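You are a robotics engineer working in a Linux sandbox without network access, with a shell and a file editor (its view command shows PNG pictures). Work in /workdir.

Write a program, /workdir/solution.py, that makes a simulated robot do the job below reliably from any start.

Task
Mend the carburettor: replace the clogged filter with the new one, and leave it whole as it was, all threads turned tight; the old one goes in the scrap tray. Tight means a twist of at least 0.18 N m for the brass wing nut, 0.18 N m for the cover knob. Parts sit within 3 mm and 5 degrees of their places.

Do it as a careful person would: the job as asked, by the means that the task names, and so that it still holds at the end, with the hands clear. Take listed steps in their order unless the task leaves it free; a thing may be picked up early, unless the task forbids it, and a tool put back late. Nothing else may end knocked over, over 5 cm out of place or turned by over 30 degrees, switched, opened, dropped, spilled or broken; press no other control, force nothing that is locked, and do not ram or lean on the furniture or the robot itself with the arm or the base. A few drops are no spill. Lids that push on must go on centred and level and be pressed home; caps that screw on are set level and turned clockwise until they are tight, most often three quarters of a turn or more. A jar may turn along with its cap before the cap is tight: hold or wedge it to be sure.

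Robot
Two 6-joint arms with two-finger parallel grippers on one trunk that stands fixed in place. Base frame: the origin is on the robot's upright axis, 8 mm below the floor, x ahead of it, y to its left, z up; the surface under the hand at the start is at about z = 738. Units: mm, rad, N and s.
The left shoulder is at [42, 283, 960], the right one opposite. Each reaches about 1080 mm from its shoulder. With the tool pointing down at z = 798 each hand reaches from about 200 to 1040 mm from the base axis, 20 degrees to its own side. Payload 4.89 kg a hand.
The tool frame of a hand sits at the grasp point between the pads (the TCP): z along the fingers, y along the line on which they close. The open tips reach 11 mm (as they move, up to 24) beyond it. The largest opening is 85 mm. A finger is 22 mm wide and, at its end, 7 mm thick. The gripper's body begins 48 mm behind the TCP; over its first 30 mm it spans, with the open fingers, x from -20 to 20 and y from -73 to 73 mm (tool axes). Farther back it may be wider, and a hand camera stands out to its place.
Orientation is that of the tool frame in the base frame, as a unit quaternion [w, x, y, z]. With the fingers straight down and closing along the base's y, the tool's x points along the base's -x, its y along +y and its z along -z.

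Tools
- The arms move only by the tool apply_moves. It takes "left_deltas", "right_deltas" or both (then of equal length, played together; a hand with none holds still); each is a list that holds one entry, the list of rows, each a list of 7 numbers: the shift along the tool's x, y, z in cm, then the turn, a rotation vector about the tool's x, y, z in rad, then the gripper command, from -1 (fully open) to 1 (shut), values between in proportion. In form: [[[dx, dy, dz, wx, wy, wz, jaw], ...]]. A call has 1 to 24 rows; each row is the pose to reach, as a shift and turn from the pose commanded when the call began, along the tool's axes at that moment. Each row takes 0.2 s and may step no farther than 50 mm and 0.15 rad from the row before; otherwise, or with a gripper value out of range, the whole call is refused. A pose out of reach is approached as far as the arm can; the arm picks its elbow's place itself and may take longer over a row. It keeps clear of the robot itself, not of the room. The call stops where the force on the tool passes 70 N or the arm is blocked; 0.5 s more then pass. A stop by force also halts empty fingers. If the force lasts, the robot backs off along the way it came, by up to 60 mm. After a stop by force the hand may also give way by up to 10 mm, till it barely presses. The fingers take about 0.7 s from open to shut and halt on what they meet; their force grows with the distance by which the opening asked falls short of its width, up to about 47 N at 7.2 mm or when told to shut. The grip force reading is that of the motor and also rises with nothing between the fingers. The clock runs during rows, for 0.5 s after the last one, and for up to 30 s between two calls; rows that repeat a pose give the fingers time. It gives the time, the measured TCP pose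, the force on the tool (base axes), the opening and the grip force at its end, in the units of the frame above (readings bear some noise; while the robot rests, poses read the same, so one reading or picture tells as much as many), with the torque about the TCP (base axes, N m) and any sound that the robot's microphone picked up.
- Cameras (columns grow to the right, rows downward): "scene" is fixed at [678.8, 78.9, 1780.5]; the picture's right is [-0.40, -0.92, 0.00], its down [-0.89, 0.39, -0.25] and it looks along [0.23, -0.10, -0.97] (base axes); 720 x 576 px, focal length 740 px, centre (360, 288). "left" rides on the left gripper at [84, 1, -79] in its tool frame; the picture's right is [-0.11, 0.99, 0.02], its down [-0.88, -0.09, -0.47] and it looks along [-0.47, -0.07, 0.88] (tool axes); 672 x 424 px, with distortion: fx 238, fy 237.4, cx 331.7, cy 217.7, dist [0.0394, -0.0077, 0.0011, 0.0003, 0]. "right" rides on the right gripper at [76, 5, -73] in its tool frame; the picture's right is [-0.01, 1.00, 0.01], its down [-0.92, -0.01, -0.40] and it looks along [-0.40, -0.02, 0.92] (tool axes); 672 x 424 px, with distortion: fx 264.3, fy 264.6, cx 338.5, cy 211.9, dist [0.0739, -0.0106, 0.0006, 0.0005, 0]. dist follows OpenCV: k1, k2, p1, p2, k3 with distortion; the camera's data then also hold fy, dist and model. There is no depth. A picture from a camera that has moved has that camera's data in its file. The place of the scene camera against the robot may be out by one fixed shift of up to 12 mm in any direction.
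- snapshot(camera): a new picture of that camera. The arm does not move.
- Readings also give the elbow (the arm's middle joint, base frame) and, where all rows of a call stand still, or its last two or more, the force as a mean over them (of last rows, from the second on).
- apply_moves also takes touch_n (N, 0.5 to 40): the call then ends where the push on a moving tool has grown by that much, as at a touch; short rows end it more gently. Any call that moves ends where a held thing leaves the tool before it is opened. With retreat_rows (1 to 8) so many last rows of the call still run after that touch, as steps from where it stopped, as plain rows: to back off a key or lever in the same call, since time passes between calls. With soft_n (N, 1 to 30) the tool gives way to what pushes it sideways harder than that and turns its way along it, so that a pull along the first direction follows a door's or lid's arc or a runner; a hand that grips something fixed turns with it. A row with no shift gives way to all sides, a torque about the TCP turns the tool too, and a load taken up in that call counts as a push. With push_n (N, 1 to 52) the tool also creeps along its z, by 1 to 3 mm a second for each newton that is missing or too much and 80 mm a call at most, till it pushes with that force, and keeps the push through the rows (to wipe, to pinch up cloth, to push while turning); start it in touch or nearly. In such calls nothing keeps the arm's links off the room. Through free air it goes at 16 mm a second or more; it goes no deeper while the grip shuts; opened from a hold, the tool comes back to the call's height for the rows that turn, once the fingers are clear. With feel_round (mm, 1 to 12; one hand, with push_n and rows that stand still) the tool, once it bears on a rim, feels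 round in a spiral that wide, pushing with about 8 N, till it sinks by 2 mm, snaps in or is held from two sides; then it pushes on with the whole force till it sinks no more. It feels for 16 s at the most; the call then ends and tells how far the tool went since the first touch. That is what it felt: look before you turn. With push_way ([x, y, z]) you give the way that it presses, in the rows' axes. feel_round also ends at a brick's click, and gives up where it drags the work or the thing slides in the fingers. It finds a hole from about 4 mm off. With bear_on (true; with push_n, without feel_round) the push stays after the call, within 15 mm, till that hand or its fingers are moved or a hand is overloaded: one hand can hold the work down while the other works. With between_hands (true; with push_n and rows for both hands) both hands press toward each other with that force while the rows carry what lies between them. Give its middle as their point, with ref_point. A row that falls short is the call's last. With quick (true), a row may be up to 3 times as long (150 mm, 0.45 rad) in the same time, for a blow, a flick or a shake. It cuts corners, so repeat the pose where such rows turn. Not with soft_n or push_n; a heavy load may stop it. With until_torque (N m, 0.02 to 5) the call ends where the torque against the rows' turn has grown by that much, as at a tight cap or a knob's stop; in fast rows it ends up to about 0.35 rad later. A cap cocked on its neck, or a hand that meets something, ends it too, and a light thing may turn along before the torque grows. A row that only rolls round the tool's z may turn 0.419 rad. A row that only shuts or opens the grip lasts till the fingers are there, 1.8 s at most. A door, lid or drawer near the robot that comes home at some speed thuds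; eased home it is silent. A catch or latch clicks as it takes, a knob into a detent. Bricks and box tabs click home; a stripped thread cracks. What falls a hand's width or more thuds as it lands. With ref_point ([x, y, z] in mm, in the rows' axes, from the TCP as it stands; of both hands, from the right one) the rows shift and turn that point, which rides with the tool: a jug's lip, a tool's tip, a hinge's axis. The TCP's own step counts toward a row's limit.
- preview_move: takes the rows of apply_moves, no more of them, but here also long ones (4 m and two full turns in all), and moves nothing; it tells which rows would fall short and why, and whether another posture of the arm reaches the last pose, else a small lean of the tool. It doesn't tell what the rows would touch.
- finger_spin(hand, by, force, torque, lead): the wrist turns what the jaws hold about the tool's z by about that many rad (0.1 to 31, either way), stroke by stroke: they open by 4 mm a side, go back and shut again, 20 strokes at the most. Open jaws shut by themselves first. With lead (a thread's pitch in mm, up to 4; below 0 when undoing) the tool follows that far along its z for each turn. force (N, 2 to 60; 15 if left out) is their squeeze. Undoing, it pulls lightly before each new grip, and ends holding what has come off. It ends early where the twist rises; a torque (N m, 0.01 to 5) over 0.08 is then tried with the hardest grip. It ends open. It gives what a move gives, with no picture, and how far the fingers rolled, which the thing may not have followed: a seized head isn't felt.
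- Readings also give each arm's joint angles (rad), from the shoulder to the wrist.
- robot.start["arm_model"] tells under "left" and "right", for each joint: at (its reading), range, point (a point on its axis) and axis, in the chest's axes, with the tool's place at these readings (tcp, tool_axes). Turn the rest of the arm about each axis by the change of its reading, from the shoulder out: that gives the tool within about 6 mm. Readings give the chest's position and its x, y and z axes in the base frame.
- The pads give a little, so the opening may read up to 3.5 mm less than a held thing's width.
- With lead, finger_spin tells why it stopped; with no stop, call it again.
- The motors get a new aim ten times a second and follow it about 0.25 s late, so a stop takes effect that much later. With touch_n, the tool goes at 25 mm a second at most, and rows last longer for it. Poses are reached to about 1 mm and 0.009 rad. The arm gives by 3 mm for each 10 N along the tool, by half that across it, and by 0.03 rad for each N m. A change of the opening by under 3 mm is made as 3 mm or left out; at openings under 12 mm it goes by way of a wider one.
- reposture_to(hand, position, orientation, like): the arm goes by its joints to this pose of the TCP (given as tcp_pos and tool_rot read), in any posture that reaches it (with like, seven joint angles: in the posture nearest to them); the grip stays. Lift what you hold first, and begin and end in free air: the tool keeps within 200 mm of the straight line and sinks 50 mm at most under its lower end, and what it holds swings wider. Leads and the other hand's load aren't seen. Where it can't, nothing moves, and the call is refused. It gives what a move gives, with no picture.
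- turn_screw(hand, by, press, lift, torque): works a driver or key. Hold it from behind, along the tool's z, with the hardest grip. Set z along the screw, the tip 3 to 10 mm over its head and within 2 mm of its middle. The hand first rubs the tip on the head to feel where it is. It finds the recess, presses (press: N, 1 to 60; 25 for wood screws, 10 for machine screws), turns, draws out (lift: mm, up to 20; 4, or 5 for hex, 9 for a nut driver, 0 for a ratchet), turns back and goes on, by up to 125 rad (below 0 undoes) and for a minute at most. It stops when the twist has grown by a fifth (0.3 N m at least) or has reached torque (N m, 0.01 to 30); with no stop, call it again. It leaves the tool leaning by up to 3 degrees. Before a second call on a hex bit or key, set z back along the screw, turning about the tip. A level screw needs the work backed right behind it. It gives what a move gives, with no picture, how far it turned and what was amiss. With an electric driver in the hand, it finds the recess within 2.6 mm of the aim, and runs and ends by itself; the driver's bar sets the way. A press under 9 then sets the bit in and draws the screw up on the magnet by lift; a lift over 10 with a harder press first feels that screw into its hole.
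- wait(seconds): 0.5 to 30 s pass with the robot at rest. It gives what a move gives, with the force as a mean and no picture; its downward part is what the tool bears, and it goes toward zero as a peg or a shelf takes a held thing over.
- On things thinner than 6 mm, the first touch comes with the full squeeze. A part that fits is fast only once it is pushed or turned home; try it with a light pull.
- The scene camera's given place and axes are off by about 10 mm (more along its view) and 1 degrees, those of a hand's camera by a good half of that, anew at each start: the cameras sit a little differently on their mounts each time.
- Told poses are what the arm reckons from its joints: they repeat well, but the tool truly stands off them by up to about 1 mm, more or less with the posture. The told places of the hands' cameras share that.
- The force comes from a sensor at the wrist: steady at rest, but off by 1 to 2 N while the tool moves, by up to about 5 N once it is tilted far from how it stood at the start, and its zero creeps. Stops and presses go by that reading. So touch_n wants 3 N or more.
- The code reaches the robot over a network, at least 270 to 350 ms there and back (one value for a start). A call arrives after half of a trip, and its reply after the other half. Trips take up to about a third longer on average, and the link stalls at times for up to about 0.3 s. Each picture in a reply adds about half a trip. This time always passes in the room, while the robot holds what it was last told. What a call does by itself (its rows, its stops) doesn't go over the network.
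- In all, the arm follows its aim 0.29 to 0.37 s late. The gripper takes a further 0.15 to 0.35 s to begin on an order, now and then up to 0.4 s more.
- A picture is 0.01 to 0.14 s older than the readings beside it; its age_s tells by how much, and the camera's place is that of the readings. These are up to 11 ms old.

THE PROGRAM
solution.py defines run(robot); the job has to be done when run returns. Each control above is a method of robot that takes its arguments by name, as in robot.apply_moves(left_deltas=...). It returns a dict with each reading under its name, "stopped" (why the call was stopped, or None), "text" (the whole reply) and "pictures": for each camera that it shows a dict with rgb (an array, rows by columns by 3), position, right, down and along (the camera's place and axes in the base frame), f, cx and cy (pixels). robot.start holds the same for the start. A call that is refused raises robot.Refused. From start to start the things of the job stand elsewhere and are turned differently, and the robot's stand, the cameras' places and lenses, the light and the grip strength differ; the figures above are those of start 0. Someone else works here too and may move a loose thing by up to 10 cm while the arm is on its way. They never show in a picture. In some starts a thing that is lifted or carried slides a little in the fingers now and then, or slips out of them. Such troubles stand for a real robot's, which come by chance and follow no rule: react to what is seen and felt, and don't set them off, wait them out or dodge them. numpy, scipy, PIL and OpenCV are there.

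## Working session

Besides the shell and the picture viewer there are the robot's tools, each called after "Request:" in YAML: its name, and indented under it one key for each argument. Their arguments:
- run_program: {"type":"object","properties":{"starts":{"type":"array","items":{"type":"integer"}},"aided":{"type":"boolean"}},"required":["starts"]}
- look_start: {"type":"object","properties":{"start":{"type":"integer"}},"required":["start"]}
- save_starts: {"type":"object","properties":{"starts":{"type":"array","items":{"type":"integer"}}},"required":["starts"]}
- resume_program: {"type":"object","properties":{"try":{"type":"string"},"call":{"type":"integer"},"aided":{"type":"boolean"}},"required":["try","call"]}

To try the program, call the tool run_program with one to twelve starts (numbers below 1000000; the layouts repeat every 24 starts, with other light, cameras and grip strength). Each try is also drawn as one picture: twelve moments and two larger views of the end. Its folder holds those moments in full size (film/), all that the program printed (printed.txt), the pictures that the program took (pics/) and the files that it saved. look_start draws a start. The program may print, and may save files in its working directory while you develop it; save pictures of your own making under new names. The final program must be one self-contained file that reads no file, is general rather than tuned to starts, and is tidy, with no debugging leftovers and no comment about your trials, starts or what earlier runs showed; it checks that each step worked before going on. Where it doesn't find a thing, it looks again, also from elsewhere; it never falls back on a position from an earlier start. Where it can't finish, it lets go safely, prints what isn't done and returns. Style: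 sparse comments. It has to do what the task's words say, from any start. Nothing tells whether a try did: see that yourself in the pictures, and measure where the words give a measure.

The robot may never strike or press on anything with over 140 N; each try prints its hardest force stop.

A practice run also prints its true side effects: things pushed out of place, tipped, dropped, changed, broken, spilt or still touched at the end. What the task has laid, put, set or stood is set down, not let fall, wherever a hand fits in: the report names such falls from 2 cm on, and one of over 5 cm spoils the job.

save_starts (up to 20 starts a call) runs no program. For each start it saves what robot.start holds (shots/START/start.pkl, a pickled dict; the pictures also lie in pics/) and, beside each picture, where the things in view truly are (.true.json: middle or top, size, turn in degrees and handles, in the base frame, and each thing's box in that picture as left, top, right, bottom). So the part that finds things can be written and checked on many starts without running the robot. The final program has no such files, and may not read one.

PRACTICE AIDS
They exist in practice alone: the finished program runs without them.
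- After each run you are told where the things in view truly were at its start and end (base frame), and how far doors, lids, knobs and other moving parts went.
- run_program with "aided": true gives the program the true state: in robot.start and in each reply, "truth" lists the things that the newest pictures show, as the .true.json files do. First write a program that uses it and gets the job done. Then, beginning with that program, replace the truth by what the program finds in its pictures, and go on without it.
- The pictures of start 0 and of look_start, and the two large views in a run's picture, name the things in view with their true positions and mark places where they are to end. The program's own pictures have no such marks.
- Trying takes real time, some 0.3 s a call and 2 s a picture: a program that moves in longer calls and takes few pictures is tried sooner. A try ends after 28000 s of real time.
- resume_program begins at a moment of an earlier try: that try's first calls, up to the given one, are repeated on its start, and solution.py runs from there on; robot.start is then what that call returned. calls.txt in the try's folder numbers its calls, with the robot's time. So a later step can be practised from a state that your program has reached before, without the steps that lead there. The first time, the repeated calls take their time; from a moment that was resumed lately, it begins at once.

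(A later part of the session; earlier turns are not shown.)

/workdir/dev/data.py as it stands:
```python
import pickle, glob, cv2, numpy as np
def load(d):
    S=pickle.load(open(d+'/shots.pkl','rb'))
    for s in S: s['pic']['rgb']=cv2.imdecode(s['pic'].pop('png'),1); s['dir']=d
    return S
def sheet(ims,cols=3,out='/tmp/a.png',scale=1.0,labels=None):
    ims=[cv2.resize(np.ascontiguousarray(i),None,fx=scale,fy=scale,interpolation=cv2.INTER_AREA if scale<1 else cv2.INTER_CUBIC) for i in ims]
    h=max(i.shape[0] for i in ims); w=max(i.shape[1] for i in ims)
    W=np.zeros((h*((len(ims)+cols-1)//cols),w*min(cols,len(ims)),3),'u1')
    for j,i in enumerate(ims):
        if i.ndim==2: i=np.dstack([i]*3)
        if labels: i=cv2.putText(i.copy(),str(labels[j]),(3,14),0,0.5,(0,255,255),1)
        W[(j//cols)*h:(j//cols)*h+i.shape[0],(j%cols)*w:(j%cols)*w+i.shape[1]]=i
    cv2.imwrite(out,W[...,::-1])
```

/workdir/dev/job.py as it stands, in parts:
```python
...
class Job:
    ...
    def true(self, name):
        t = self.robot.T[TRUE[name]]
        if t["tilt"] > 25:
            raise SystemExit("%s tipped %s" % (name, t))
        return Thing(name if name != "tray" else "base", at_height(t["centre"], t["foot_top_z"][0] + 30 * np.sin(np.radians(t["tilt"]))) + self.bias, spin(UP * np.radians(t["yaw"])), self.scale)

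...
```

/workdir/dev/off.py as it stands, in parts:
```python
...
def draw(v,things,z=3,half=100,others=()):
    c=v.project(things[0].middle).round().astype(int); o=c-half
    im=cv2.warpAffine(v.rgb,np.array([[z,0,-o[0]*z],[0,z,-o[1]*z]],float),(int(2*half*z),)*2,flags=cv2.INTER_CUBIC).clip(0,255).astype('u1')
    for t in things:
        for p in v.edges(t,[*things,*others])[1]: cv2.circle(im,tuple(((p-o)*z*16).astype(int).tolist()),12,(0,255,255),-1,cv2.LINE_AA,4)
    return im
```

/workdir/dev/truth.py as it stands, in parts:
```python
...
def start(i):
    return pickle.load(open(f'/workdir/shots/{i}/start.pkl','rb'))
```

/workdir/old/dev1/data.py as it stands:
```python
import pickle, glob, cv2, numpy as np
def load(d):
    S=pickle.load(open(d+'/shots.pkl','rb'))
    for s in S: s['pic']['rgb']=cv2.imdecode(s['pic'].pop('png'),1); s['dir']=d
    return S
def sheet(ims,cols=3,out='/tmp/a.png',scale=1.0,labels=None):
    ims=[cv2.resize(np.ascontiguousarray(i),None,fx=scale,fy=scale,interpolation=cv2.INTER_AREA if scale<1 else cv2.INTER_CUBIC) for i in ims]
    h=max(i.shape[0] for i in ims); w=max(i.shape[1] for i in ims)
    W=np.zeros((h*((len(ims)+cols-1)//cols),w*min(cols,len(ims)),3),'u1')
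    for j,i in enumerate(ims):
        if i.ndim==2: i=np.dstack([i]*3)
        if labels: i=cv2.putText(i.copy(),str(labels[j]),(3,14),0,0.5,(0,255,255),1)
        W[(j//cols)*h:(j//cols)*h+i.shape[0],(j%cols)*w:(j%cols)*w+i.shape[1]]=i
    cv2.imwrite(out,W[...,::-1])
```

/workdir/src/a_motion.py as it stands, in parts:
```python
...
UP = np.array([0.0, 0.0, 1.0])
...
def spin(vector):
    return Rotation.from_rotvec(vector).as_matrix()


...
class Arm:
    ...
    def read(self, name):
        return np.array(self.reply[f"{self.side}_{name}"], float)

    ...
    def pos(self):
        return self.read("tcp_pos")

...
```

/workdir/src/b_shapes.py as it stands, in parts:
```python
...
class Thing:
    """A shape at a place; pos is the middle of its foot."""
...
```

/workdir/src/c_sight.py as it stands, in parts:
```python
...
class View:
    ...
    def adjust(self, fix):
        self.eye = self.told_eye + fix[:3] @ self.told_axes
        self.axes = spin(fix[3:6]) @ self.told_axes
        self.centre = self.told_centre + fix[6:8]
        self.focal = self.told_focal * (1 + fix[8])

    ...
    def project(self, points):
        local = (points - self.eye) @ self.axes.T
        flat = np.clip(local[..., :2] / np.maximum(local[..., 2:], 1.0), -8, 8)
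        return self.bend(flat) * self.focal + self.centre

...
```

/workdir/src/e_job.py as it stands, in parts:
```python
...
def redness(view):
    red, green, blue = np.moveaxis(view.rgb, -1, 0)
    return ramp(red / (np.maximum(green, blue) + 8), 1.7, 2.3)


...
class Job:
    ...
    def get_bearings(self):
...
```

```bash
cd /workdir && cat dev/off.py; cat dev/ex.py; ls runs/030_start209/pics | head -60; ls runs/030_start211/pics | head -40; cat runs/030_start211/pics/$(ls runs/030_start211/pics | grep json | sed -n 8p); head -40 runs/030_start211/calls.txt
```

```text
import sys; sys.path.insert(0,'/workdir/dev')
from data import *
import time
for f in ('a_motion','b_shapes','c_sight','d_bench','e_job'): exec(open(f'/workdir/src/{f}.py').read())
np.set_printoptions(suppress=True,precision=2,linewidth=200)
TRUE = {"old filter": "clogged filter", "new filter": "new filter", "plate": "filter end plate", "nut": "brass wing nut", "cover": "air filter cover", "knob": "cover knob","base": "mower carburettor", "tray": "scrap tray"}
SEAT = {"old filter": 51.85, "new filter": 51.85, "plate": 103.6, "nut": 111.8, "cover": 51.85, "knob": 135.0}
def toolof(st,h): return np.array(st[h+'_tcp_pos']),Rotation.from_quat(np.roll(st[h+'_tool_rot'],-1)).as_matrix()
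def startview(pic,st,h):
    v=View(pic)
    if h!='scene': v.mask_fingers(*toolof(st,h),st[h+'_finger_gap'],6)
    p=v.project(lattice(200,[730],10)[None]*[1,2,1]+[850,0,0]); v.wood=np.median(sample(v.shades,p)[sample(v.clear,p)>0],0)
    return v
def V(s,margin=1.5):
    v=View(s['pic'],s['fix'],s['wood']); s['tool'] and v.mask_fingers(*s['tool'],s['state'][s['cam']+'_finger_gap'],margin); return v
def TH(d): return Thing(d['name'],d['pos'],d['rot'],d['scale'])
def tru(s,name):
    t=[x for x in s['truth'] if x['name']==TRUE[name] and 'centre' in x]
    t=t[0] if t else s['T'].get(TRUE[name])
    return t and Thing(name,at_height(t['centre'],t['foot_top_z'][0]),spin(UP*np.radians(t['yaw'])),s['base']['scale'])
def load2(d):
    S=load(d); runs=sorted(glob.glob('runs/02[01]_*'))
    if d not in runs: return S
    W={s['cam']:startview(s['pic'],s['state'],s['cam']).wood for s in S[:3]}
    Y=pickle.load(open('/workdir/dev/caly.pkl','rb'))[1][2*runs.index(d):][:2]
    cams=[[s['cam'] for s in S if s['tag']==t][0] for t in ('cal','cal2')]
    for s in S:
        s['wood']=W[s['cam']]
        if 'fix' in s:
            y,foot,st=Y[cams.index(s['cam'])]; s['fix']=y[:9]; s['dz']=foot[2]-s['base']['pos'][2]; s['s0']=s['base']['scale']
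            s['base']=dict(s['base'],pos=at_height(s['base']['pos'],foot[2]),scale=st)
    return S
def draw(v,things,z=3,half=100,others=()):
    c=v.project(things[0].middle).round().astype(int); o=c-half
    im=cv2.warpAffine(v.rgb,np.array([[z,0,-o[0]*z],[0,z,-o[1]*z]],float),(int(2*half*z),)*2,flags=cv2.INTER_CUBIC).clip(0,255).astype('u1')
    for t in things:
        for p in v.edges(t,[*things,*others])[1]: cv2.circle(im,tuple(((p-o)*z*16).astype(int).tolist()),12,(0,255,255),-1,cv2.LINE_AA,4)
    return im
exec(open('/workdir/dev/ev.py').read())
import types
def mkarm(side,st=None):
    a=Arm.__new__(Arm); a.side=side; a.sign=1 if side=='left' else -1
    s=pickle.load(open('/workdir/shots/0/start.pkl','rb'))
    a.base=np.add(s["chest position"], s["arm_model"][side]["point"][0]); a.held=None
    return a
def exam(run,st,k0,name):
    S=load('runs/%s_start%d'%(run,st)); L=S[k0:k0+3]; j=mkjob(L[0]); it=iter(L)
    j.travel=lambda *a,**k:None
    views=[]
    def look(m):
        views.append(V(next(it),m)); return views[-1]
    arm=types.SimpleNamespace(base=mkarm(L[0]['cam']).base,sign=1,twist=0.1,heading=lambda p:0,camera=types.SimpleNamespace(look=look))
    j.nearest=lambda p:arm
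    f,q=j.examine(name,at_height(L[0]['tool'][0],j.bench.table+9))
    t=L[-1]['T'].get(TRUE[name],dict(centre=0,tilt=0))
    print(st,k0,f.middle.round(1),'tilt %.2f q %.2f'%(f.tilt,q),'ground %.1f'%(f.ground[2]-j.bench.table),t['centre'],t['tilt'])
    return j,views,f
000_left.json
000_left.png
000_right.json
000_right.png
000_scene.json
000_scene.png
002_left.json
002_left.png
006_right.json
006_right.png
009_scene.json
009_scene.png
011_left.json
011_left.png
015_left.json
015_left.png
019_left.json
019_left.png
022_left.json
022_left.png
026_left.json
026_left.png
029_left.json
029_left.png
032_left.json
032_left.png
049_right.json
049_right.png
054_right.json
054_right.png
058_right.json
058_right.png
063_right.json
063_right.png
068_right.json
068_right.png
073_right.json
073_right.png
076_right.json
076_right.png
081_left.json
081_left.png
086_right.json
086_right.png
088_scene.json
088_scene.png
090_left.json
090_left.png
094_left.json
094_left.png
097_left.json
097_left.png
101_left.json
101_left.png
104_left.json
104_left.png
108_left.json
108_left.png
110_left.json
110_left.png
000_left.json
000_left.png
000_right.json
000_right.png
000_scene.json
000_scene.png
002_left.json
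002_left.png
006_right.json
006_right.png
009_scene.json
009_scene.png
011_right.json
011_right.png
015_right.json
015_right.png
019_right.json
019_right.png
022_right.json
022_right.png
026_right.json
026_right.png
029_right.json
029_right.png
032_right.json
032_right.png
036_left.json
036_left.png
041_right.json
041_right.png
044_scene.json
044_scene.png
046_right.json
046_right.png
050_right.json
050_right.png
054_right.json
054_right.png
057_right.json
057_right.png
{"position": [865.3, -98.6, 1012.7], "right": [-0.2001, -0.979, 0.0393], "down": [-0.8858, 0.198, 0.4197], "along": [-0.4186, 0.0492, -0.9068], "f": 253.5, "cx": 326.7, "cy": 216.9, "fy": 252.4, "dist": [0.0203, -0.0018, -0.0007, -0.0008, 0], "model": "radial", "age_s": 0.025}1 1.9 s apply_moves
2 2.3 s snapshot
3 5.1 s apply_moves
4 7.3 s apply_moves
5 7.7 s snapshot
6 10.5 s apply_moves
7 10.8 s snapshot
8 15.2 s apply_moves
9 15.6 s snapshot
10 18.1 s apply_moves
11 20.0 s apply_moves
12 20.4 s snapshot
13 23.2 s apply_moves
14 24.3 s apply_moves
15 24.6 s snapshot
16 26.6 s apply_moves
17 27.7 s apply_moves
18 28.1 s snapshot
19 30.0 s apply_moves
20 31.2 s apply_moves
21 31.6 s snapshot
22 33.5 s apply_moves
23 34.7 s apply_moves
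24 35.1 s snapshot
25 37.3 s apply_moves
26 37.6 s snapshot
27 44.0 s apply_moves
28 46.3 s apply_moves
29 46.7 s snapshot
30 49.1 s apply_moves
31 51.4 s apply_moves
32 53.6 s apply_moves
33 54.1 s snapshot
34 56.5 s apply_moves
35 56.8 s snapshot
36 60.4 s apply_moves
37 60.8 s snapshot
38 63.3 s apply_moves
39 64.9 s apply_moves
40 65.3 s snapshot
```

```bash
cd /workdir && cat src/a_motion.py src/b_shapes.py
```

```text
"""Changes the carburettor's air filter: knob, cover, wing nut and end plate come off and go back on."""
from collections import namedtuple
from contextlib import contextmanager
from itertools import product

import cv2
import numpy as np
from scipy import ndimage
from scipy.spatial import cKDTree
from scipy.spatial.transform import Rotation

UP = np.array([0.0, 0.0, 1.0])
TURN = 2 * np.pi


class Trouble(Exception):
    """A step did not work out; it may be tried again."""


def spin(vector):
    return Rotation.from_rotvec(vector).as_matrix()


def unit(v):
    return v / (np.linalg.norm(v, axis=-1, keepdims=True) + 1e-12)


def wrap(angle, period=TURN):
    return (angle + period / 2) % period - period / 2


def ramp(value, low, high):
    return np.clip((value - low) / (high - low), 0, 1).astype(np.float32)


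def apart(a, b):
    return np.hypot(a[..., 0] - b[0], a[..., 1] - b[1])


def at_height(point, z):
    return np.array([point[0], point[1], z], float)


# Arms

def tool_frame(yaw, lean=0.0):
    """Fingers down, closing line level; lean swings the fingers toward the camera's side."""
    return spin(UP * yaw) @ np.diag([-1.0, 1.0, -1.0]) @ spin([0.0, lean, 0.0])


def tip_length(gap):
    return np.sqrt(57.5 ** 2 - (gap / 2 - 5.5) ** 2) - 33.2


def finger_sections(gap, side, margin=0.0):
    """Points on a finger's cross-sections from its tip to its root, in tool axes."""
    tip = tip_length(gap)
    levels = [(tip + margin, 11, 8), (tip - 38, 11, 24), (tip - 42, 19, 34), (-70, 20, 45 - gap / 6)]
    return np.array([[(x * (half + margin), side * (gap / 2 + y), z) for x in np.linspace(-1, 1, 7)
                      for y in (-margin, thick + margin)] for z, half, thick in levels])


def hand_points(gap):
    """Points on the fingers, the gripper's body and the camera, in tool axes."""
    fingers = [np.linspace(a, b, count).reshape(-1, 3) for side in (-1, 1)
               for a, b, count in zip(finger_sections(gap, side), finger_sections(gap, side)[1:], (16, 2, 4))]
    palm = product((-20, 0, 20), (-20, 0, 20), [-48])
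    body = product((-58, -30, 0, 35), (-38, 0, 38), (-88, -125))
    camera = product((60, 85, 105), (-18, 0, 18), (-72, -105))
    return np.vstack([*fingers, [*palm, *body, *camera]])


class Arm:
    """One arm, with the pose that it was last told."""

    LINKS, OFFSET, WRIST, TOOL = 817.0, 134.0, 100.0, 242.0

    def __init__(self, robot, side):
        self.robot, self.side, self.reply = robot, side, robot.start
        self.sign = 1 if side == "left" else -1
        self.base = np.add(robot.start["chest position"], robot.start["arm_model"][side]["point"][0])
        self.opening = min(self.gap, 85.0)
        self.home = np.array([450.0, self.sign * 410, 1040])
        self.camera = Camera(robot, side, self)
        self.held = self.dropped = self.width = None
        self.resync()

    def read(self, name):
        return np.array(self.reply[f"{self.side}_{name}"], float)

    @property
    def pos(self):
        return self.read("tcp_pos")

    @property
    def rot(self):
        return Rotation.from_quat(np.roll(self.read("tool_rot"), -1)).as_matrix()

    @property
    def gap(self):
        return float(self.read("finger_gap"))

    @property
    def twist(self):
        return self.sign * self.read("joint angles")[6]

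    @property
    def yaw(self):
        rough = self.twist - self.sign * self.read("joint angles")[0]
        return rough + wrap(np.arctan2(-self.aim_rot[0, 1], self.aim_rot[1, 1]) - rough)

    @property
    def lean(self):
        return np.arctan2(self.aim_rot[2, 0], -self.aim_rot[2, 2])

    @property
    def load(self):
        return self.held.carried(self.pos, self.rot)

    @property
    def squeeze(self):
        """The opening to ask for: narrow parts get the hardest grip."""
        return self.width - 5.5 if self.width > 20 else 0.0

    def resync(self):
        self.aim, self.aim_rot = self.pos, self.rot

    def heading(self, point):
        """Yaw of the tool over a point when the wrist is not twisted."""
        way = point[:2] - self.base[:2]
        return np.arctan2(way[1], way[0]) + self.sign * np.arcsin(min(1, self.OFFSET / np.hypot(*way)))

    def wrist(self, pos, rot):
        """For a pose of the tool: the wrist's two bends and the forearm's end."""
        last = pos - self.TOOL * rot[:, 2]
        normal = spin(UP * self.heading(last))[:, 1]
        first = last - self.WRIST * unit(np.cross(rot[:, 2], normal))
        return last, first, first + self.sign * self.OFFSET * normal

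    def bulk(self, pos, rot):
        """Middles and radii of balls round the gripper's body, the wrist and the forearm."""
        last, first, end = self.wrist(pos, rot)
        gripper = [pos - back * rot[:, 2] for back in (100, 135, 170, 205)]
        return np.array([*gripper, last, first, end, end + 90 * unit(self.base - end)]), [48] * 4 + [62, 62, 84, 66]

    def posture(self, pos, yaw, lean):
        """How far the arm is from full stretch at this pose, and the twist of its wrist."""
        rot = tool_frame(yaw, lean)
        last, first, end = self.wrist(pos, rot)
        x, y, _ = (first - last) @ rot
        rough = yaw - self.heading(last)
        return self.LINKS - np.linalg.norm(end - self.base), rough + wrap(np.arctan2(y, x) - rough)

    def reaches(self, pos, yaw, lean):
        slack, twist = self.posture(pos, yaw, lean)
        return (12 if abs(lean) > 0.1 else 0) < slack < 550 and abs(twist) < 2.9

    def reachable(self, pos, yaw, lean):
        """The position, drawn toward the shoulder as far as needed."""
        pos = np.array(pos, float)
        while self.posture(pos, yaw, lean)[0] < 1:
            pos[:2] -= unit(pos[:2] - self.base[:2]) / 2
        return pos

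    def play(self, poses, **options):
        """Runs (position, rotation, opening) rows in one call; true if it was stopped."""
        rows, last = [], np.zeros(3)
        for pos, rot, opening in poses:
            turn = Rotation.from_matrix(self.aim_rot.T @ rot).as_rotvec()
            last = min(turn, turn - TURN * unit(turn), key=lambda t: np.linalg.norm(t - last))
            shift = self.aim_rot.T @ (pos - self.aim) / 10
            rows.append([*map(float, shift), *map(float, last), float(np.clip(1 - opening / 42.5, -1, 1))])
        self.reply = self.robot.apply_moves(**{f"{self.side}_deltas": [rows]}, **options)
        begin = self.aim
        self.aim, self.aim_rot, self.opening = poses[-1]
        stopped = self.reply["stopped"] or ""
        miss = max(np.linalg.norm(self.pos - self.aim), 40 * np.linalg.norm(self.rot - self.aim_rot))
        if "row's line" in stopped:
            way = unit(self.aim - begin)
            self.aim = begin + way * (way @ (self.pos - begin))
        elif stopped or "push_n" in options or miss > 2.5:
            self.resync()
        if self.held and (self.gap < self.opening + 1.2 or "left the tool" in stopped):
            self.dropped, self.held = self.load, None
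            raise Trouble(f"the {self.dropped.name} slipped out of the fingers")
        if stopped and not options:
            raise Trouble(f"the {self.side} hand was {stopped}")
        if miss > 5 and "out of reach" in self.reply["text"]:
            raise Trouble(f"the {self.side} hand fell short")
        return bool(stopped)

    def move(self, pos=None, yaw=None, lean=None, opening=None, step=40.0, rest=0, **options):
        """Goes along a straight line; true if it was stopped on the way."""
        begin = np.array([*self.aim, self.yaw, self.lean])
        end = begin.copy()
        for part, value in ((slice(0, 3), pos), (3, yaw), (4, lean)):
            if value is not None:
                end[part] = value
        end[:3] = self.reachable(end[:3], *end[3:])
        opening = self.opening if opening is None else opening
        way, skew = end - begin, Rotation.from_matrix(tool_frame(*begin[3:]).T @ self.aim_rot).as_rotvec()
        count = int(np.ceil(max(1, np.linalg.norm(way[:3]) / step, np.linalg.norm([*way[3:], *skew]) / 0.12)))
        poses = []
        for share in np.minimum(np.arange(1, count + rest + 1) / count, 1):
            row = begin + way * share
            poses.append((row[:3], tool_frame(*row[3:]) @ spin(skew * (1 - share)), opening))
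        return any(self.play(poses[k:k + 24], **options) for k in range(0, len(poses), 24))

    def roll(self, angle, sink=0.0, opening=None, step=0.4, **options):
        """Turns clockwise about the tool's axis, after setting the opening if one is given."""
        poses = [] if opening is None else [(self.aim, self.aim_rot, opening)]
        opening = self.opening if opening is None else opening
        count = int(max(1, np.ceil(abs(angle) / step)))
        for share in np.arange(1, count + 1) / count:
            poses.append((self.aim + self.aim_rot[:, 2] * sink * share,
                          self.aim_rot @ spin(UP * angle * share), opening))
        return any(self.play(poses[k:k + 24], **options) for k in range(0, len(poses), 24))

    def press(self, force, **options):
        self.move(rest=5, push_n=force, push_way=(-self.aim_rot[2]).tolist(), **options)

    def go_home(self):
        self.move(self.home, self.heading(self.home) + np.clip(self.twist, -2.7, 2.7), 0)

    def grip(self, opening):
        self.play([(self.aim, self.aim_rot, min(opening, 85))])
        return self.gap


# Shapes, in mm at the carburettor's nominal size

class Solid:
    """A profile of (radius, height) corners swept round the z axis along an outline."""

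    def __init__(self, profile, bore=0.0, outline=np.ones_like, count=72, rot=np.eye(3), shift=(0, 0, 0), creases=True):
        self.profile, self.bore, self.outline = np.array(profile, float), bore, outline
        self.rot, self.shift = rot, np.array(shift, float)
        corners = np.array([(bore, profile[0][1]), *profile, (bore, profile[-1][1])], float)
        pitch = max(1.2, TURN * self.profile[:, 0].max() / count)
        loop = np.vstack([np.linspace(a, b, int(np.hypot(*(b - a)) / pitch) + 1, endpoint=False)
                          for a, b in zip(corners, np.roll(corners, -1, 0))])
        angle = np.arange(count) * TURN / count
        radius = np.maximum(loop[:, :1], 0.01) * outline(angle)
        mesh = np.dstack([radius * np.cos(angle), radius * np.sin(angle), loop[:, 1:] + 0 * angle]) @ rot.T + shift
        ring, rib = np.roll(mesh, -1, 1) - mesh, np.roll(mesh, -1, 0) - mesh
        face = unit(np.cross(ring + np.roll(ring, -1, 0), rib))
        real = np.concatenate([radius, radius]) > 0.1
        self.points = np.concatenate([mesh + ring / 2, mesh + rib / 2])[real]
        self.ways = unit(np.concatenate([ring, rib])[real])
        self.faces = np.stack([np.concatenate([face, face])[real],
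                               np.concatenate([np.roll(face, 1, 0), np.roll(face, 1, 1)])[real]])
        convex = np.sum(np.cross(*self.faces) * self.ways, -1) * np.repeat([1, -1], radius.size)[real.ravel()] > 0
        self.sharp = creases & convex & (np.sum(self.faces[0] * self.faces[1], -1) < 0.5)

    def contains(self, points):
        x, y, z = np.moveaxis((points - self.shift) @ self.rot, -1, 0)
        radii, heights = self.profile.T
        inside = (z > heights[0] + 0.2) & (z < heights[-1] - 0.2)
        x, y, z = x[inside], y[inside], z[inside]
        radius = np.hypot(x, y) / self.outline(np.arctan2(y, x))
        inside[inside] = (radius > self.bore * 1.04) & (radius < np.interp(z, heights, radii) - 0.3)
        return inside

    def front(self, eye):
        """Points on the faces that are turned toward the eye."""
        return self.points[np.sum(self.faces * unit(eye - self.points), -1).min(0) > 0.55]

    def edges(self, eye):
        """Points, directions and outward ways of the edges that face the eye, and which lie on the outline."""
        front = np.sum(self.faces * (eye - self.points), -1) > 0
        limb = front[0] != front[1]
        seen = limb | (self.sharp & front[0])
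        return self.points[seen], self.ways[seen], self.faces.sum(0)[seen], limb[seen]


def oblong(aspect, power):
    return lambda a: (np.abs(np.cos(a)) ** power + np.abs(np.sin(a) / aspect) ** power) ** (-1 / power)


ELEMENT = Solid([(29.75, 0), (29.75, 4), (29, 6), (29, 46), (29.75, 48), (29.75, 52)], bore=18.6)
SHOULDER = [(33.5 + 5.95 * np.cos(a), 55.05 + 11.1 * np.sin(a)) for a in np.linspace(0, np.pi / 2, 5)]
SCREWS = [Solid([(4, 12.4), (4, 14.4)], count=16, shift=(x, y, 0), creases=False)
          for x in (-68.2, 68.2) for y in (-52.7, 52.7)]
WINGS = [Solid([(8.1, -1.7), (8.1, 1.7)], outline=oblong(0.673, 2), count=32, creases=False,
               rot=spin([0, -0.654 * side, 0]) @ spin([np.pi / 2, 0, 0]), shift=(10.8 * side, 0, 9))
         for side in (-1, 1)]
SHAPES = {
    "base": [Solid([(77.0, 2.55), (77.2, 12.4)], outline=oblong(0.798, 60), count=160, creases=False), *SCREWS],
    "body": [Solid([(30, 13), (42, 44), (42, 52)], creases=False),
             Solid([(4.0, 52), (4.0, 122), (3.1, 123), (3.1, 146)], count=16)],
    "old filter": [ELEMENT],
    "new filter": [ELEMENT],
    "plate": [Solid([(29.65, 0), (30, 5.2), (28.8, 6.4), (16, 8.3)], bore=4.3)],
    "nut": [Solid([(8.15, 0), (7.25, 9.3)], bore=4.3, count=40), *WINGS],
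    "cover": [Solid([(39.4, 0), *SHOULDER, (23.9, 66.65), (23.9, 81.1), (21.4, 83.1)], bore=3.4)],
    "knob": [Solid([(17.3, 8.2), (17.3, 17.5), (15.8, 18.6)], outline=lambda a: 1 - 0.084 * (1 - np.cos(6 * a)),
                   count=96, creases=False),
             Solid([(8.8, 0), (8.8, 8.2)], bore=3.3, count=32)],
}
PERIOD = {"base": np.pi, "nut": np.pi, "knob": np.pi / 3}


class Thing:
    """A shape at a place; pos is the middle of its foot."""

    def __init__(self, name, pos, rot=np.eye(3), scale=1.0):
        self.name, self.pos, self.rot, self.scale = name, np.array(pos, float), rot, scale
        self.solids = SHAPES[name]
        self.radius = self.solids[0].profile[:, 0].max() * scale
        self.height = self.solids[0].profile[-1, 1] * scale
        self.top = self.pos + rot[:, 2] * self.height
        self.middle = (self.pos + self.top) / 2
        self.yaw = np.arctan2(rot[1, 0], rot[0, 0])
        self.tilt = np.arccos(np.clip(rot[2, 2], -1, 1))

    def moved(self, shift=0.0, turn=(0, 0, 0), growth=0.0):
        """Shifted, and turned and grown about its middle."""
        rot = spin(turn) @ self.rot
        pos = self.middle + shift - rot[:, 2] * self.height * (1 + growth) / 2
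        return Thing(self.name, pos, rot, self.scale * (1 + growth))

    def carried(self, pos, rot):
        """From the axes of a tool at this pose into the base frame."""
        return Thing(self.name, pos + rot @ self.pos, rot @ self.rot, self.scale)

    def gripped(self, pos, rot):
        """From the base frame into the axes of a tool at this pose."""
        return self.carried(-rot.T @ pos, rot.T)

    def spins(self, step=np.pi / 12):
        """Its turns about its own axis that look different."""
        return [self.moved(turn=self.rot[:, 2] * a) for a in np.arange(0, PERIOD.get(self.name, step) - 0.01, step)]

    def levelled(self):
        """Set exactly upright or upside down, if it nearly is."""
        axis = self.rot[:, 2]
        return self.moved(turn=np.cross(axis, UP) * axis[2]) if np.sin(self.tilt) < 0.085 else self

    def outward(self, points):
        return (np.asarray(points) * self.scale) @ self.rot.T + self.pos

    def inward(self, points):
        return (points - self.pos) @ self.rot / self.scale

    @property
    def cloud(self):
        return self.outward(np.vstack([solid.points for solid in self.solids]))

    @property
    def ground(self):
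        """The point under its middle, level with its lowest point."""
        return at_height(self.middle, self.cloud[:, 2].min())
```

```bash
cd /workdir && cat dev/data.py; cat > dev/pcal.py <<'EOF'
exec(open('/workdir/dev/ev.py').read())
import json,types,os
from PIL import Image
def pic(p):
    d=json.load(open(p[:-4]+'.json')); d['rgb']=np.array(Image.open(p).convert('RGB')); return d
def pics(d): return [(int(os.path.basename(p).split('_')[0]),os.path.basename(p).split('_')[1][:-4],p) for p in sorted(glob.glob(d+'/pics/*.png'),key=lambda p:int(os.path.basename(p).split('_')[0]))]
EOF
cat runs/030_start211/pics/000_right.json; echo; ls runs/030_start211; ls shots | tr '\n' ' '
python - <<'EOF'
exec(open('/workdir/dev/pcal.py').read())
P=pics('/workdir/runs/030_start211'); Q=pics('/workdir/runs/030_start209')
sheet([pic(p)['rgb'][::1,::1] for n,c,p in P[6:9]+Q[13:16]+Q[6:9]],3)
EOF
```

```text
import pickle, glob, cv2, numpy as np
def load(d):
    S=pickle.load(open(d+'/shots.pkl','rb'))
    for s in S: s['pic']['rgb']=cv2.imdecode(s['pic'].pop('png'),1); s['dir']=d
    return S
def sheet(ims,cols=3,out='/tmp/a.png',scale=1.0,labels=None):
    ims=[cv2.resize(np.ascontiguousarray(i),None,fx=scale,fy=scale,interpolation=cv2.INTER_AREA if scale<1 else cv2.INTER_CUBIC) for i in ims]
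    h=max(i.shape[0] for i in ims); w=max(i.shape[1] for i in ims)
    W=np.zeros((h*((len(ims)+cols-1)//cols),w*min(cols,len(ims)),3),'u1')
    for j,i in enumerate(ims):
        if i.ndim==2: i=np.dstack([i]*3)
        if labels: i=cv2.putText(i.copy(),str(labels[j]),(3,14),0,0.5,(0,255,255),1)
        W[(j//cols)*h:(j//cols)*h+i.shape[0],(j%cols)*w:(j%cols)*w+i.shape[1]]=i
    cv2.imwrite(out,W[...,::-1])
{"position": [536.0, -354.1, 1137.1], "right": [0.0239, 0.9988, 0.0411], "down": [0.9076, -0.0388, 0.418], "along": [0.4191, 0.0272, -0.9075], "f": 253.5, "cx": 326.7, "cy": 216.9, "fy": 252.4, "dist": [0.0203, -0.0018, -0.0007, -0.0008, 0], "model": "radial", "age_s": 0.025}
calls.txt
film
film.png
pics
printed.txt
solution.py
0 1 10 11 12 13 14 15 16 17 18 19 2 20 21 22 23 24 25 26 27 28 29 3 30 31 32 33 34 35 36 37 38 39 4 5 6 7 8 9 
```

Request:
save_starts:
  starts: [200,201,202,203,204,205,206,207,208,209,210,211]

```text
shots/200: start.pkl, pics/000_scene.true.json, pics/000_right.true.json, pics/000_left.true.json
shots/201: start.pkl, pics/000_scene.true.json, pics/000_right.true.json, pics/000_left.true.json
shots/202: start.pkl, pics/000_scene.true.json, pics/000_right.true.json, pics/000_left.true.json
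shots/203: start.pkl, pics/000_scene.true.json, pics/000_right.true.json, pics/000_left.true.json
shots/204: start.pkl, pics/000_scene.true.json, pics/000_right.true.json, pics/000_left.true.json
shots/205: start.pkl, pics/000_scene.true.json, pics/000_right.true.json, pics/000_left.true.json
shots/206: start.pkl, pics/000_scene.true.json, pics/000_right.true.json, pics/000_left.true.json
shots/207: start.pkl, pics/000_scene.true.json, pics/000_right.true.json, pics/000_left.true.json
shots/208: start.pkl, pics/000_scene.true.json, pics/000_right.true.json, pics/000_left.true.json
shots/209: start.pkl, pics/000_scene.true.json, pics/000_right.true.json, pics/000_left.true.json
shots/210: start.pkl, pics/000_scene.true.json, pics/000_right.true.json, pics/000_left.true.json
shots/211: start.pkl, pics/000_scene.true.json, pics/000_right.true.json, pics/000_left.true.json
```

View /tmp/a.png

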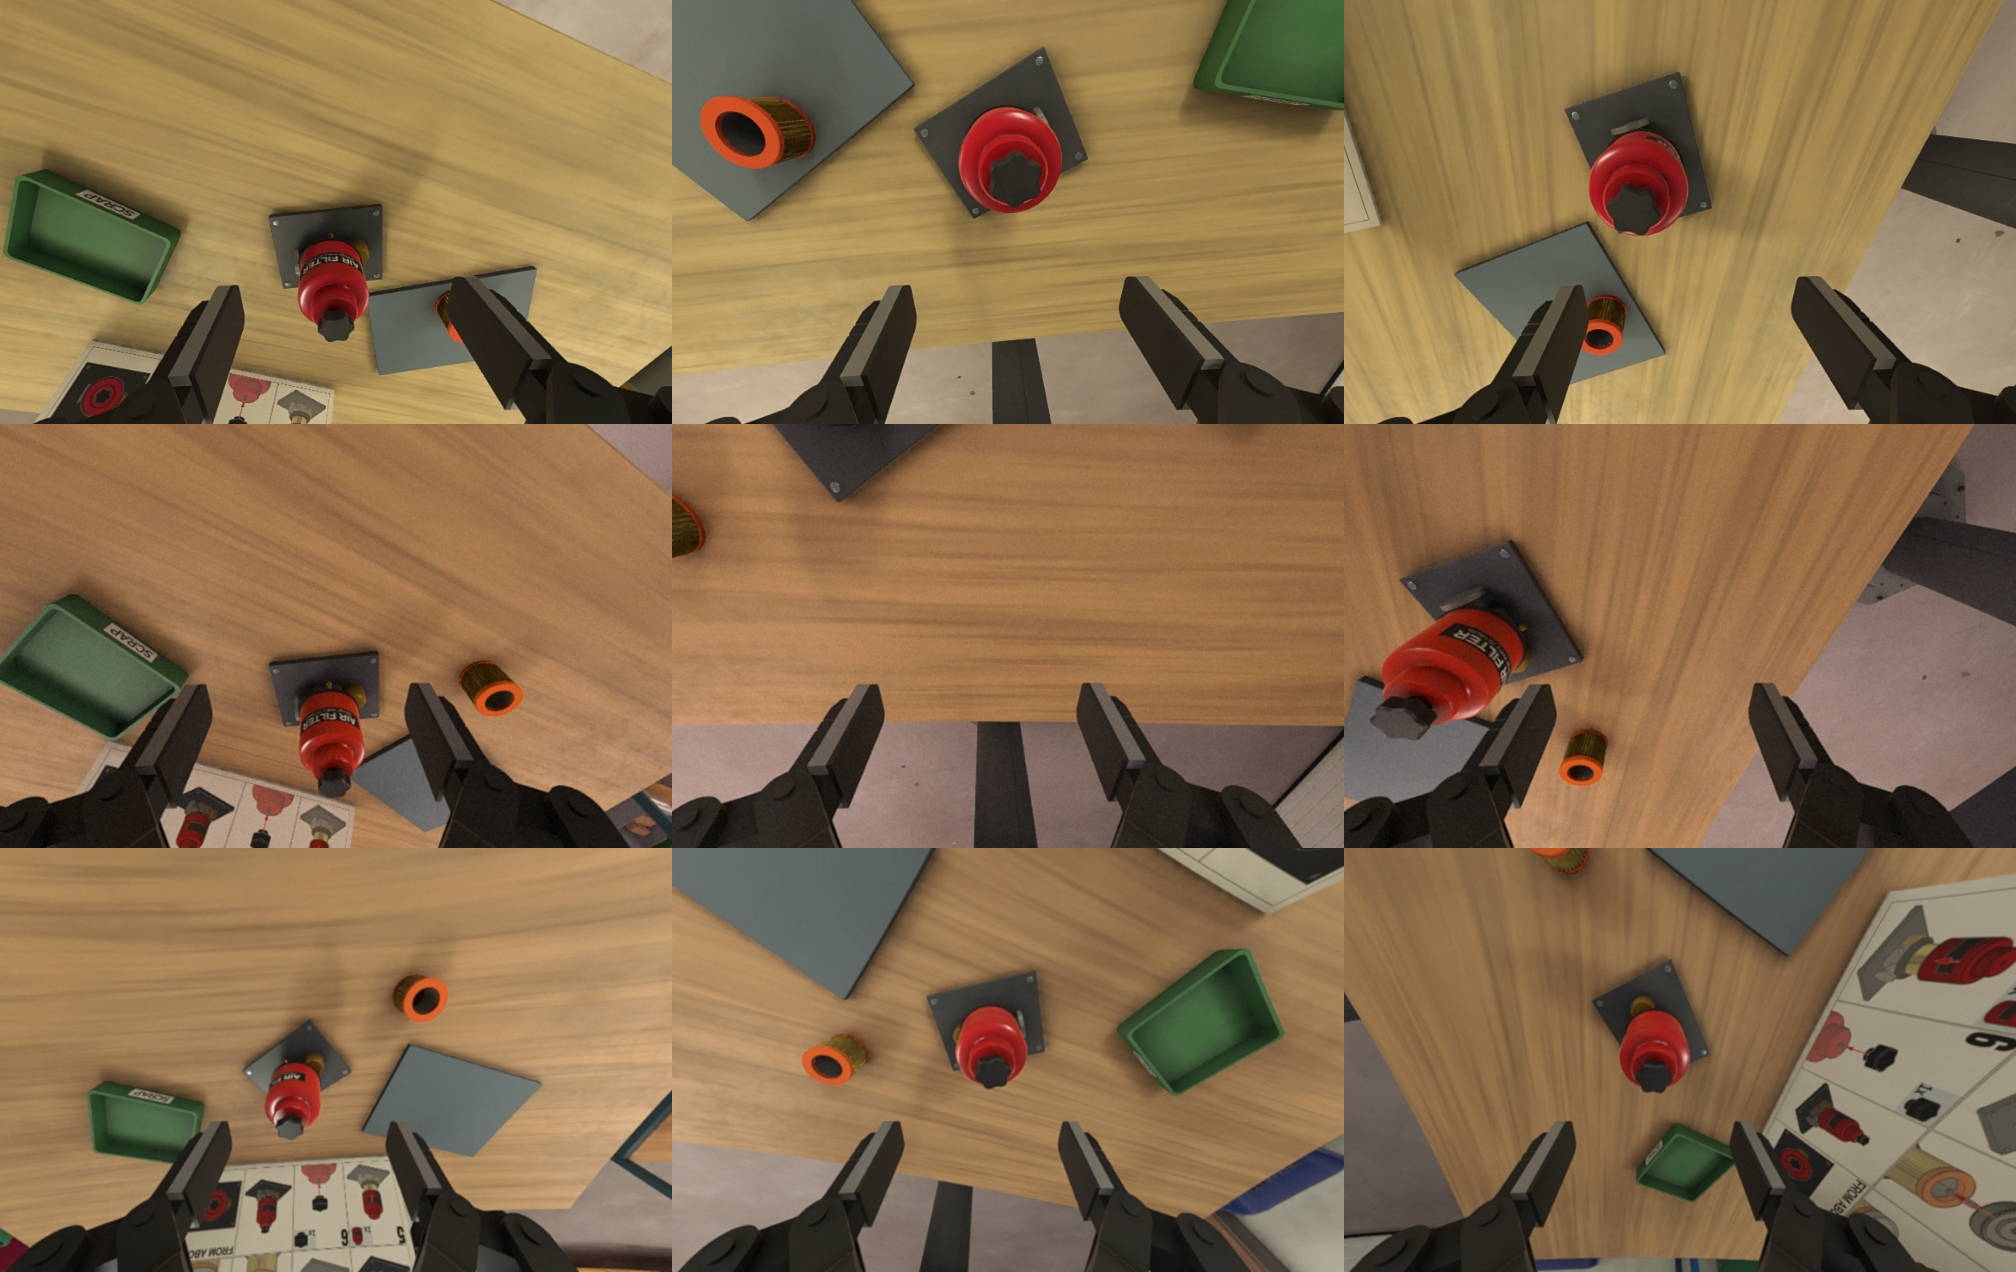

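```bash
cd /workdir && cat >> dev/pcal.py <<'EOF'
class FakeRobot:
    Refused=KeyError
    def __init__(s,run,st):
        s.start=pickle.load(open('/workdir/shots/%d/start.pkl'%st,'rb')); s.P=[x for x in pics('/workdir/runs/%s_start%d'%(run,st)) if x[0]]; s.k=0
    def snapshot(s,camera):
        n,c,p=s.P[s.k]; s.k+=1; assert c==camera,(n,c,camera)
        return {'pictures':{c:pic(p)}}
_fit=fit; LAST={}
def fit(*a,**k):
    r=_fit(*a,**k); LAST.setdefault('fits',[]).append((a[0],a[1](r[0]),r)); return r
def replay(run,st,k=0,verbose=True):
    r=FakeRobot(run,st); r.k=k; j=Job(r); j.travel=lambda *a,**k:None; j.use=lambda a:None
    T=[t for t in json.load(open('/workdir/shots/%d/pics/000_scene.true.json'%st)) ] if 0 else None
    j.feel=lambda arm,p:p[2]; LAST.clear()
    try: j.get_bearings(); res='ok'
    except Trouble as t: res=str(t)
    print(st,res,j.bench.base.pos.round(1),'%.3f'%j.bench.base.scale)
    if verbose:
        for views,things,(v,sh,c) in LAST['fits']: print('  ',v.round(3),'\n      ',sh.mean(1),c.sum(1))
    return j
EOF
python - <<'EOF'
exec(open('/workdir/dev/pcal.py').read())
j=replay('030',209)
j=replay('030',211)
views,things,r=LAST['fits'][-1]
print(r[1],r[2])
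sheet([draw(v,things,z=1.6,half=140) for v in views],4)
EOF
```

```text
209 the views of the carburettor do not agree [909.1 230.1 723. ] 0.902
   [ -0.7   -6.28  -4.45   0.     0.     0.     0.02   0.05  -0.    -0.04  -6.92 -29.39  -0.09   0.29   2.24   0.  ] 
       [0.26 0.35 0.3  0.27 0.25 0.3  0.36] [225 241 240 240 241 242 247]
   [ -0.    -4.78  -2.05  -0.     0.     0.01   0.2    0.18  -0.     0.08  -6.95 -26.52  -0.1    0.27   2.22   0.14] 
       [0.62 0.74 0.7  0.63 0.66 0.68 0.71] [404 437 419 418 420 413 469]
   [-0.13 -5.11 -2.15 -0.    0.    0.01  0.16  0.1   0.    0.07 -6.9   0.   -0.1  -0.31  2.22  0.12] 
       [0.83 0.89 0.87 0.8  0.84 0.87 0.85] [444 465 430 438 451 428 521]
   [-0.14 -5.13 -2.16 -0.    0.    0.01  0.17  0.09  0.    0.07 -6.9   0.   -0.1  -0.29  2.22  0.13] 
       [0.83 0.89 0.87 0.8  0.83 0.87 0.86] [444 465 430 438 452 428 521]
   [ 1.52 -0.65 -6.15 -0.01  0.    0.    0.12  0.4  -0.    1.04  0.6   0.    0.    0.    2.24  0.  ] 
       [0.41 0.   0.35 0.42 0.23 0.   0.22] [222   0 166 222 221   0 240]
   [ 1.43 -0.85 -4.42 -0.    0.    0.01  0.2   1.46 -0.    0.74  0.9   0.    0.    0.    2.22  0.07] 
       [0.67 0.46 0.64 0.69 0.61 0.4  0.67] [435  73 329 435 412  59 469]
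   [ 1.41 -0.57 -4.02 -0.01  0.    0.01  0.19  0.9  -0.    0.71  0.93  0.    0.    0.    2.22  0.12] 
       [0.81 0.29 0.84 0.86 0.74 0.28 0.83] [465  73 321 465 446  59 503]
211 the views of the carburettor do not agree [786. -84. 735.] 1.000
   [  4.73  -0.14  -0.81  -0.01   0.     0.     0.08   0.2   -0.    12.23  -0.8  -18.38  -0.1    0.18   1.89   0.  ] 
       [0.27 0.   0.02 0.15 0.01 0.09 0.02] [224 244 243 242 239 242 226]
   [  4.95  -2.28  -4.36  -0.     0.     0.     0.28   0.09  -0.    13.47  -0.4  -14.07  -0.05   0.14   1.88   0.77] 
       [0.68 0.03 0.07 0.69 0.13 0.08 0.12] [436 412 410 438 419 425 449]
   [  4.71  -3.09  -4.16  -0.     0.     0.     0.25  -0.01  -0.    13.35  -0.57 -14.14  -0.05  -0.31   1.88   0.82] 
       [0.87 0.05 0.06 0.87 0.12 0.09 0.13] [458 449 425 461 435 458 478]
[[0.76 0.91 0.94]
 [0.02 0.05 0.1 ]
 [0.03 0.08 0.07]
 [0.74 0.93 0.94]
 [0.04 0.21 0.12]
 [0.01 0.1  0.15]
 [0.06 0.12 0.22]] [[131 211 116]
 [146 170 133]
 [144 169 112]
 [137 196 128]
 [134 180 121]
 [144 181 133]
 [148 218 112]]
```

View /tmp/a.png

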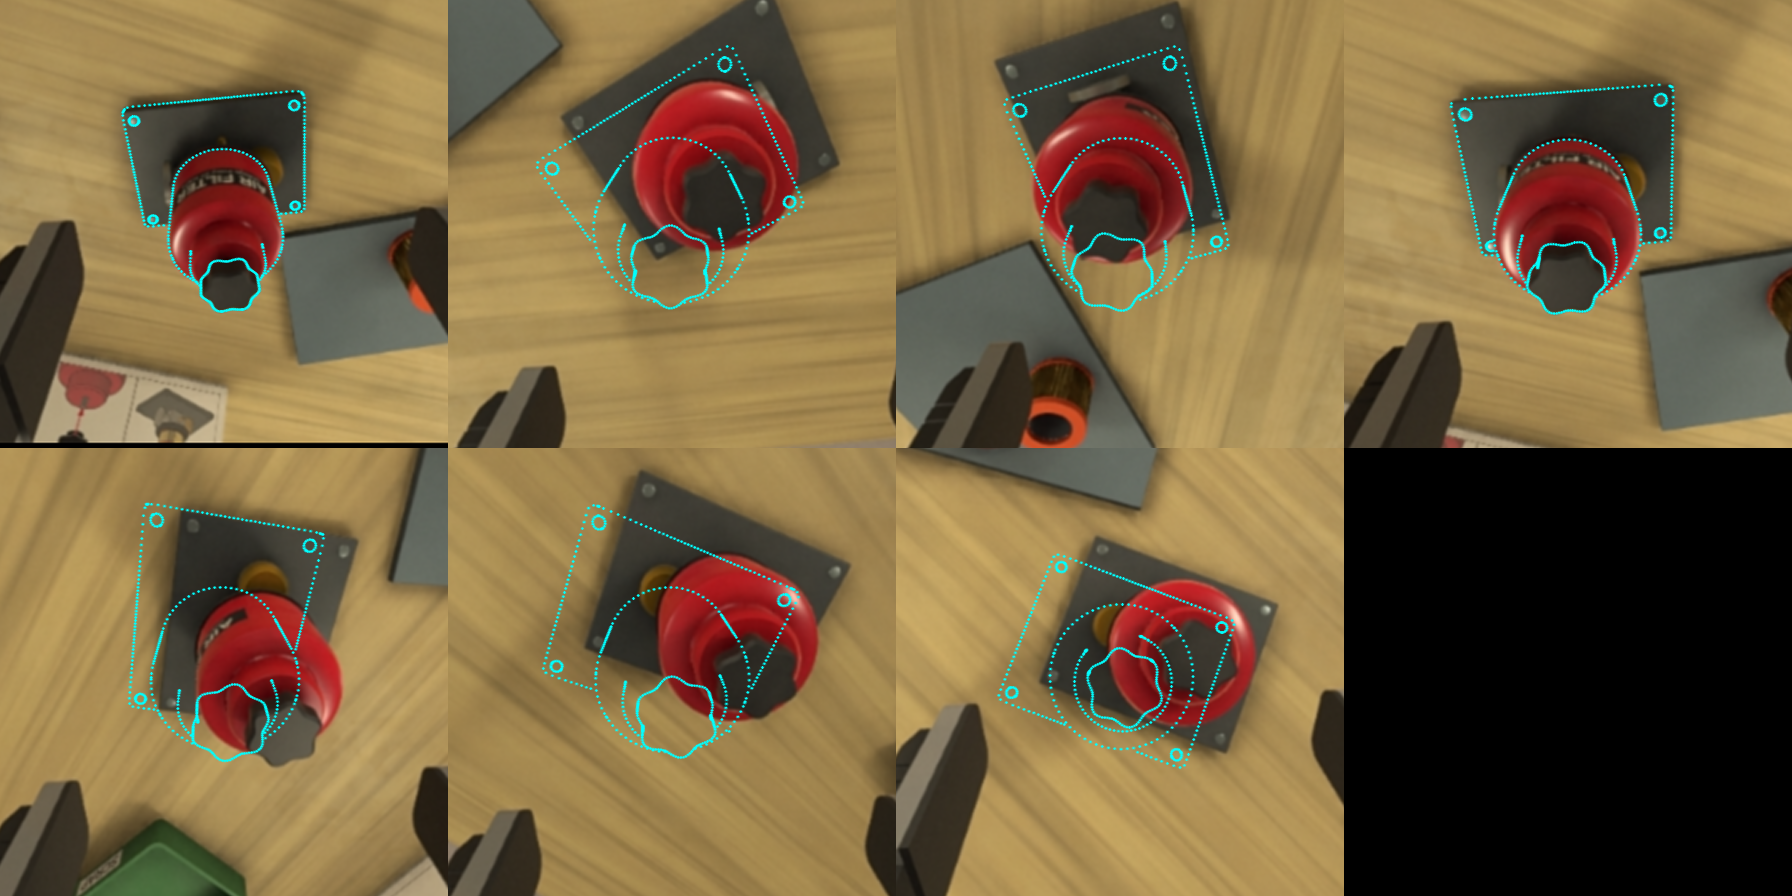

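```bash
cd /workdir && python - <<'EOF'
exec(open('/workdir/dev/pcal.py').read())
print(json.load(open('shots/211/pics/000_scene.true.json')))
CAMERA_SPREAD = [14, 14, 14, 0.02, 0.02, 0.02, 1, 1, 0.005]
j=replay('030',211)
views,things,r=LAST['fits'][-1]
print(r[1],r[2])
sheet([draw(v,things,z=1.6,half=140) for v in views],4)
EOF
```

```text
{'time_s': 0.0, 'things': [{'name': 'mower carburettor', 'centre': [815.0, -95.0, 790.0], 'size': [148.0, 118.0, 139.0], 'yaw': -72.0, 'tilt': 0, 'foot_top_z': [721.0, 860.0], 'box': [276, 306, 412, 437]}, {'name': 'new filter', 'centre': [873.0, 117.0, 755.0], 'size': [57.0, 57.0, 49.0], 'yaw': 168.0, 'tilt': 0, 'foot_top_z': [730.0, 779.0], 'box': [154, 361, 205, 411]}, {'name': 'air filter cover', 'centre': [815.0, -95.0, 810.0], 'size': [76.0, 76.0, 79.0], 'yaw': -72.0, 'tilt': 0, 'foot_top_z': [770.0, 849.0], 'box': [312, 322, 372, 389]}, {'name': 'cover knob', 'centre': [815.0, -95.0, 858.0], 'size': [32.0, 32.0, 18.0], 'yaw': -72.0, 'tilt': 0, 'foot_top_z': [849.0, 867.0], 'box': [327, 327, 354, 356]}, {'name': 'scrap tray', 'top': [859.0, -389.0, 725.0], 'size': [151.0, 111.0], 'yaw': -110.0}, {'name': 'scrap tray', 'centre': [859.0, -389.0, 735.0], 'size': [163.0, 122.0, 28.0], 'yaw': -110.0, 'tilt': 0, 'foot_top_z': [721.0, 749.0], 'box': [458, 219, 584, 309]}]}
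211 the views of the carburettor do not agree [786. -84. 735.] 1.000
   [ 10.36   5.34  -4.44  -0.03   0.03   0.01   0.23   0.17  -0.    12.62  -1.19 -18.21  -0.06   0.18   1.89   0.  ] 
       [0.3  0.05 0.02 0.23 0.01 0.09 0.02] [225 242 242 242 242 243 235]
   [  6.49   5.55  -5.12  -0.03   0.01   0.01   0.01   0.82   0.    12.79  -0.41 -17.4   -0.04   0.17   1.88   0.56] 
       [0.54 0.09 0.02 0.42 0.13 0.07 0.09] [437 419 409 436 423 433 466]
   [  5.83   0.63  -7.6   -0.01   0.     0.     0.29  -0.07  -0.    13.27   0.01 -12.46  -0.04  -1.22   1.88   0.68] 
       [0.74 0.04 0.05 0.65 0.12 0.1  0.12] [459 449 434 451 434 464 513]
[[0.77 0.9  0.55]
 [0.01 0.06 0.06]
 [0.03 0.07 0.07]
 [0.68 0.93 0.33]
 [0.04 0.22 0.09]
 [0.04 0.09 0.16]
 [0.08 0.12 0.16]] [[132 211 116]
 [145 171 133]
 [142 169 123]
 [144 195 112]
 [142 180 112]
 [145 186 133]
 [165 220 128]]
```

```bash
cd /workdir && python - <<'EOF'
exec(open('/workdir/dev/pcal.py').read())
j=replay('030',211,verbose=False)
views,things,r=LAST['fits'][-1]
from scipy.optimize import least_squares
def blob(v):
    m=(redness(v)>0.5).astype('u1'); p=v.project(np.array([815,-95,810.]))
    n,l,s,c=cv2.connectedComponentsWithStats(m); k=max(range(1,n),key=lambda k:s[k,4]/(30+np.linalg.norm(c[k]-p)))
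    h=cv2.convexHull(np.argwhere(l==k)[:,::-1].astype('i4')); M=cv2.moments(h); return np.array([M['m10'],M['m01']])/M['m00']
for v in views: v.adjust(np.zeros(9))
B=np.array([blob(v) for v in views])
print(B-np.array([v.project(np.array([815,-95,812.])) for v in views]))
sc=0.95
T=[Thing('cover',[815,-95,770],scale=sc),Thing('base',[815,-95,721],spin(UP*np.radians(-72)),sc),Thing('knob',[815,-95,849],spin(UP*np.radians(-72)),sc)]
sheet([draw(v,T,z=1.6,half=140) for v in views],4)
EOF
```

```text
211 the views of the carburettor do not agree [786. -84. 735.] 1.000
[[  8.96   0.79]
 [ 13.37  -8.14]
 [  9.4   -8.47]
 [  9.87  -3.84]
 [ 10.79 -10.35]
 [ 12.55  -9.14]
 [ 13.51  -1.66]]
```

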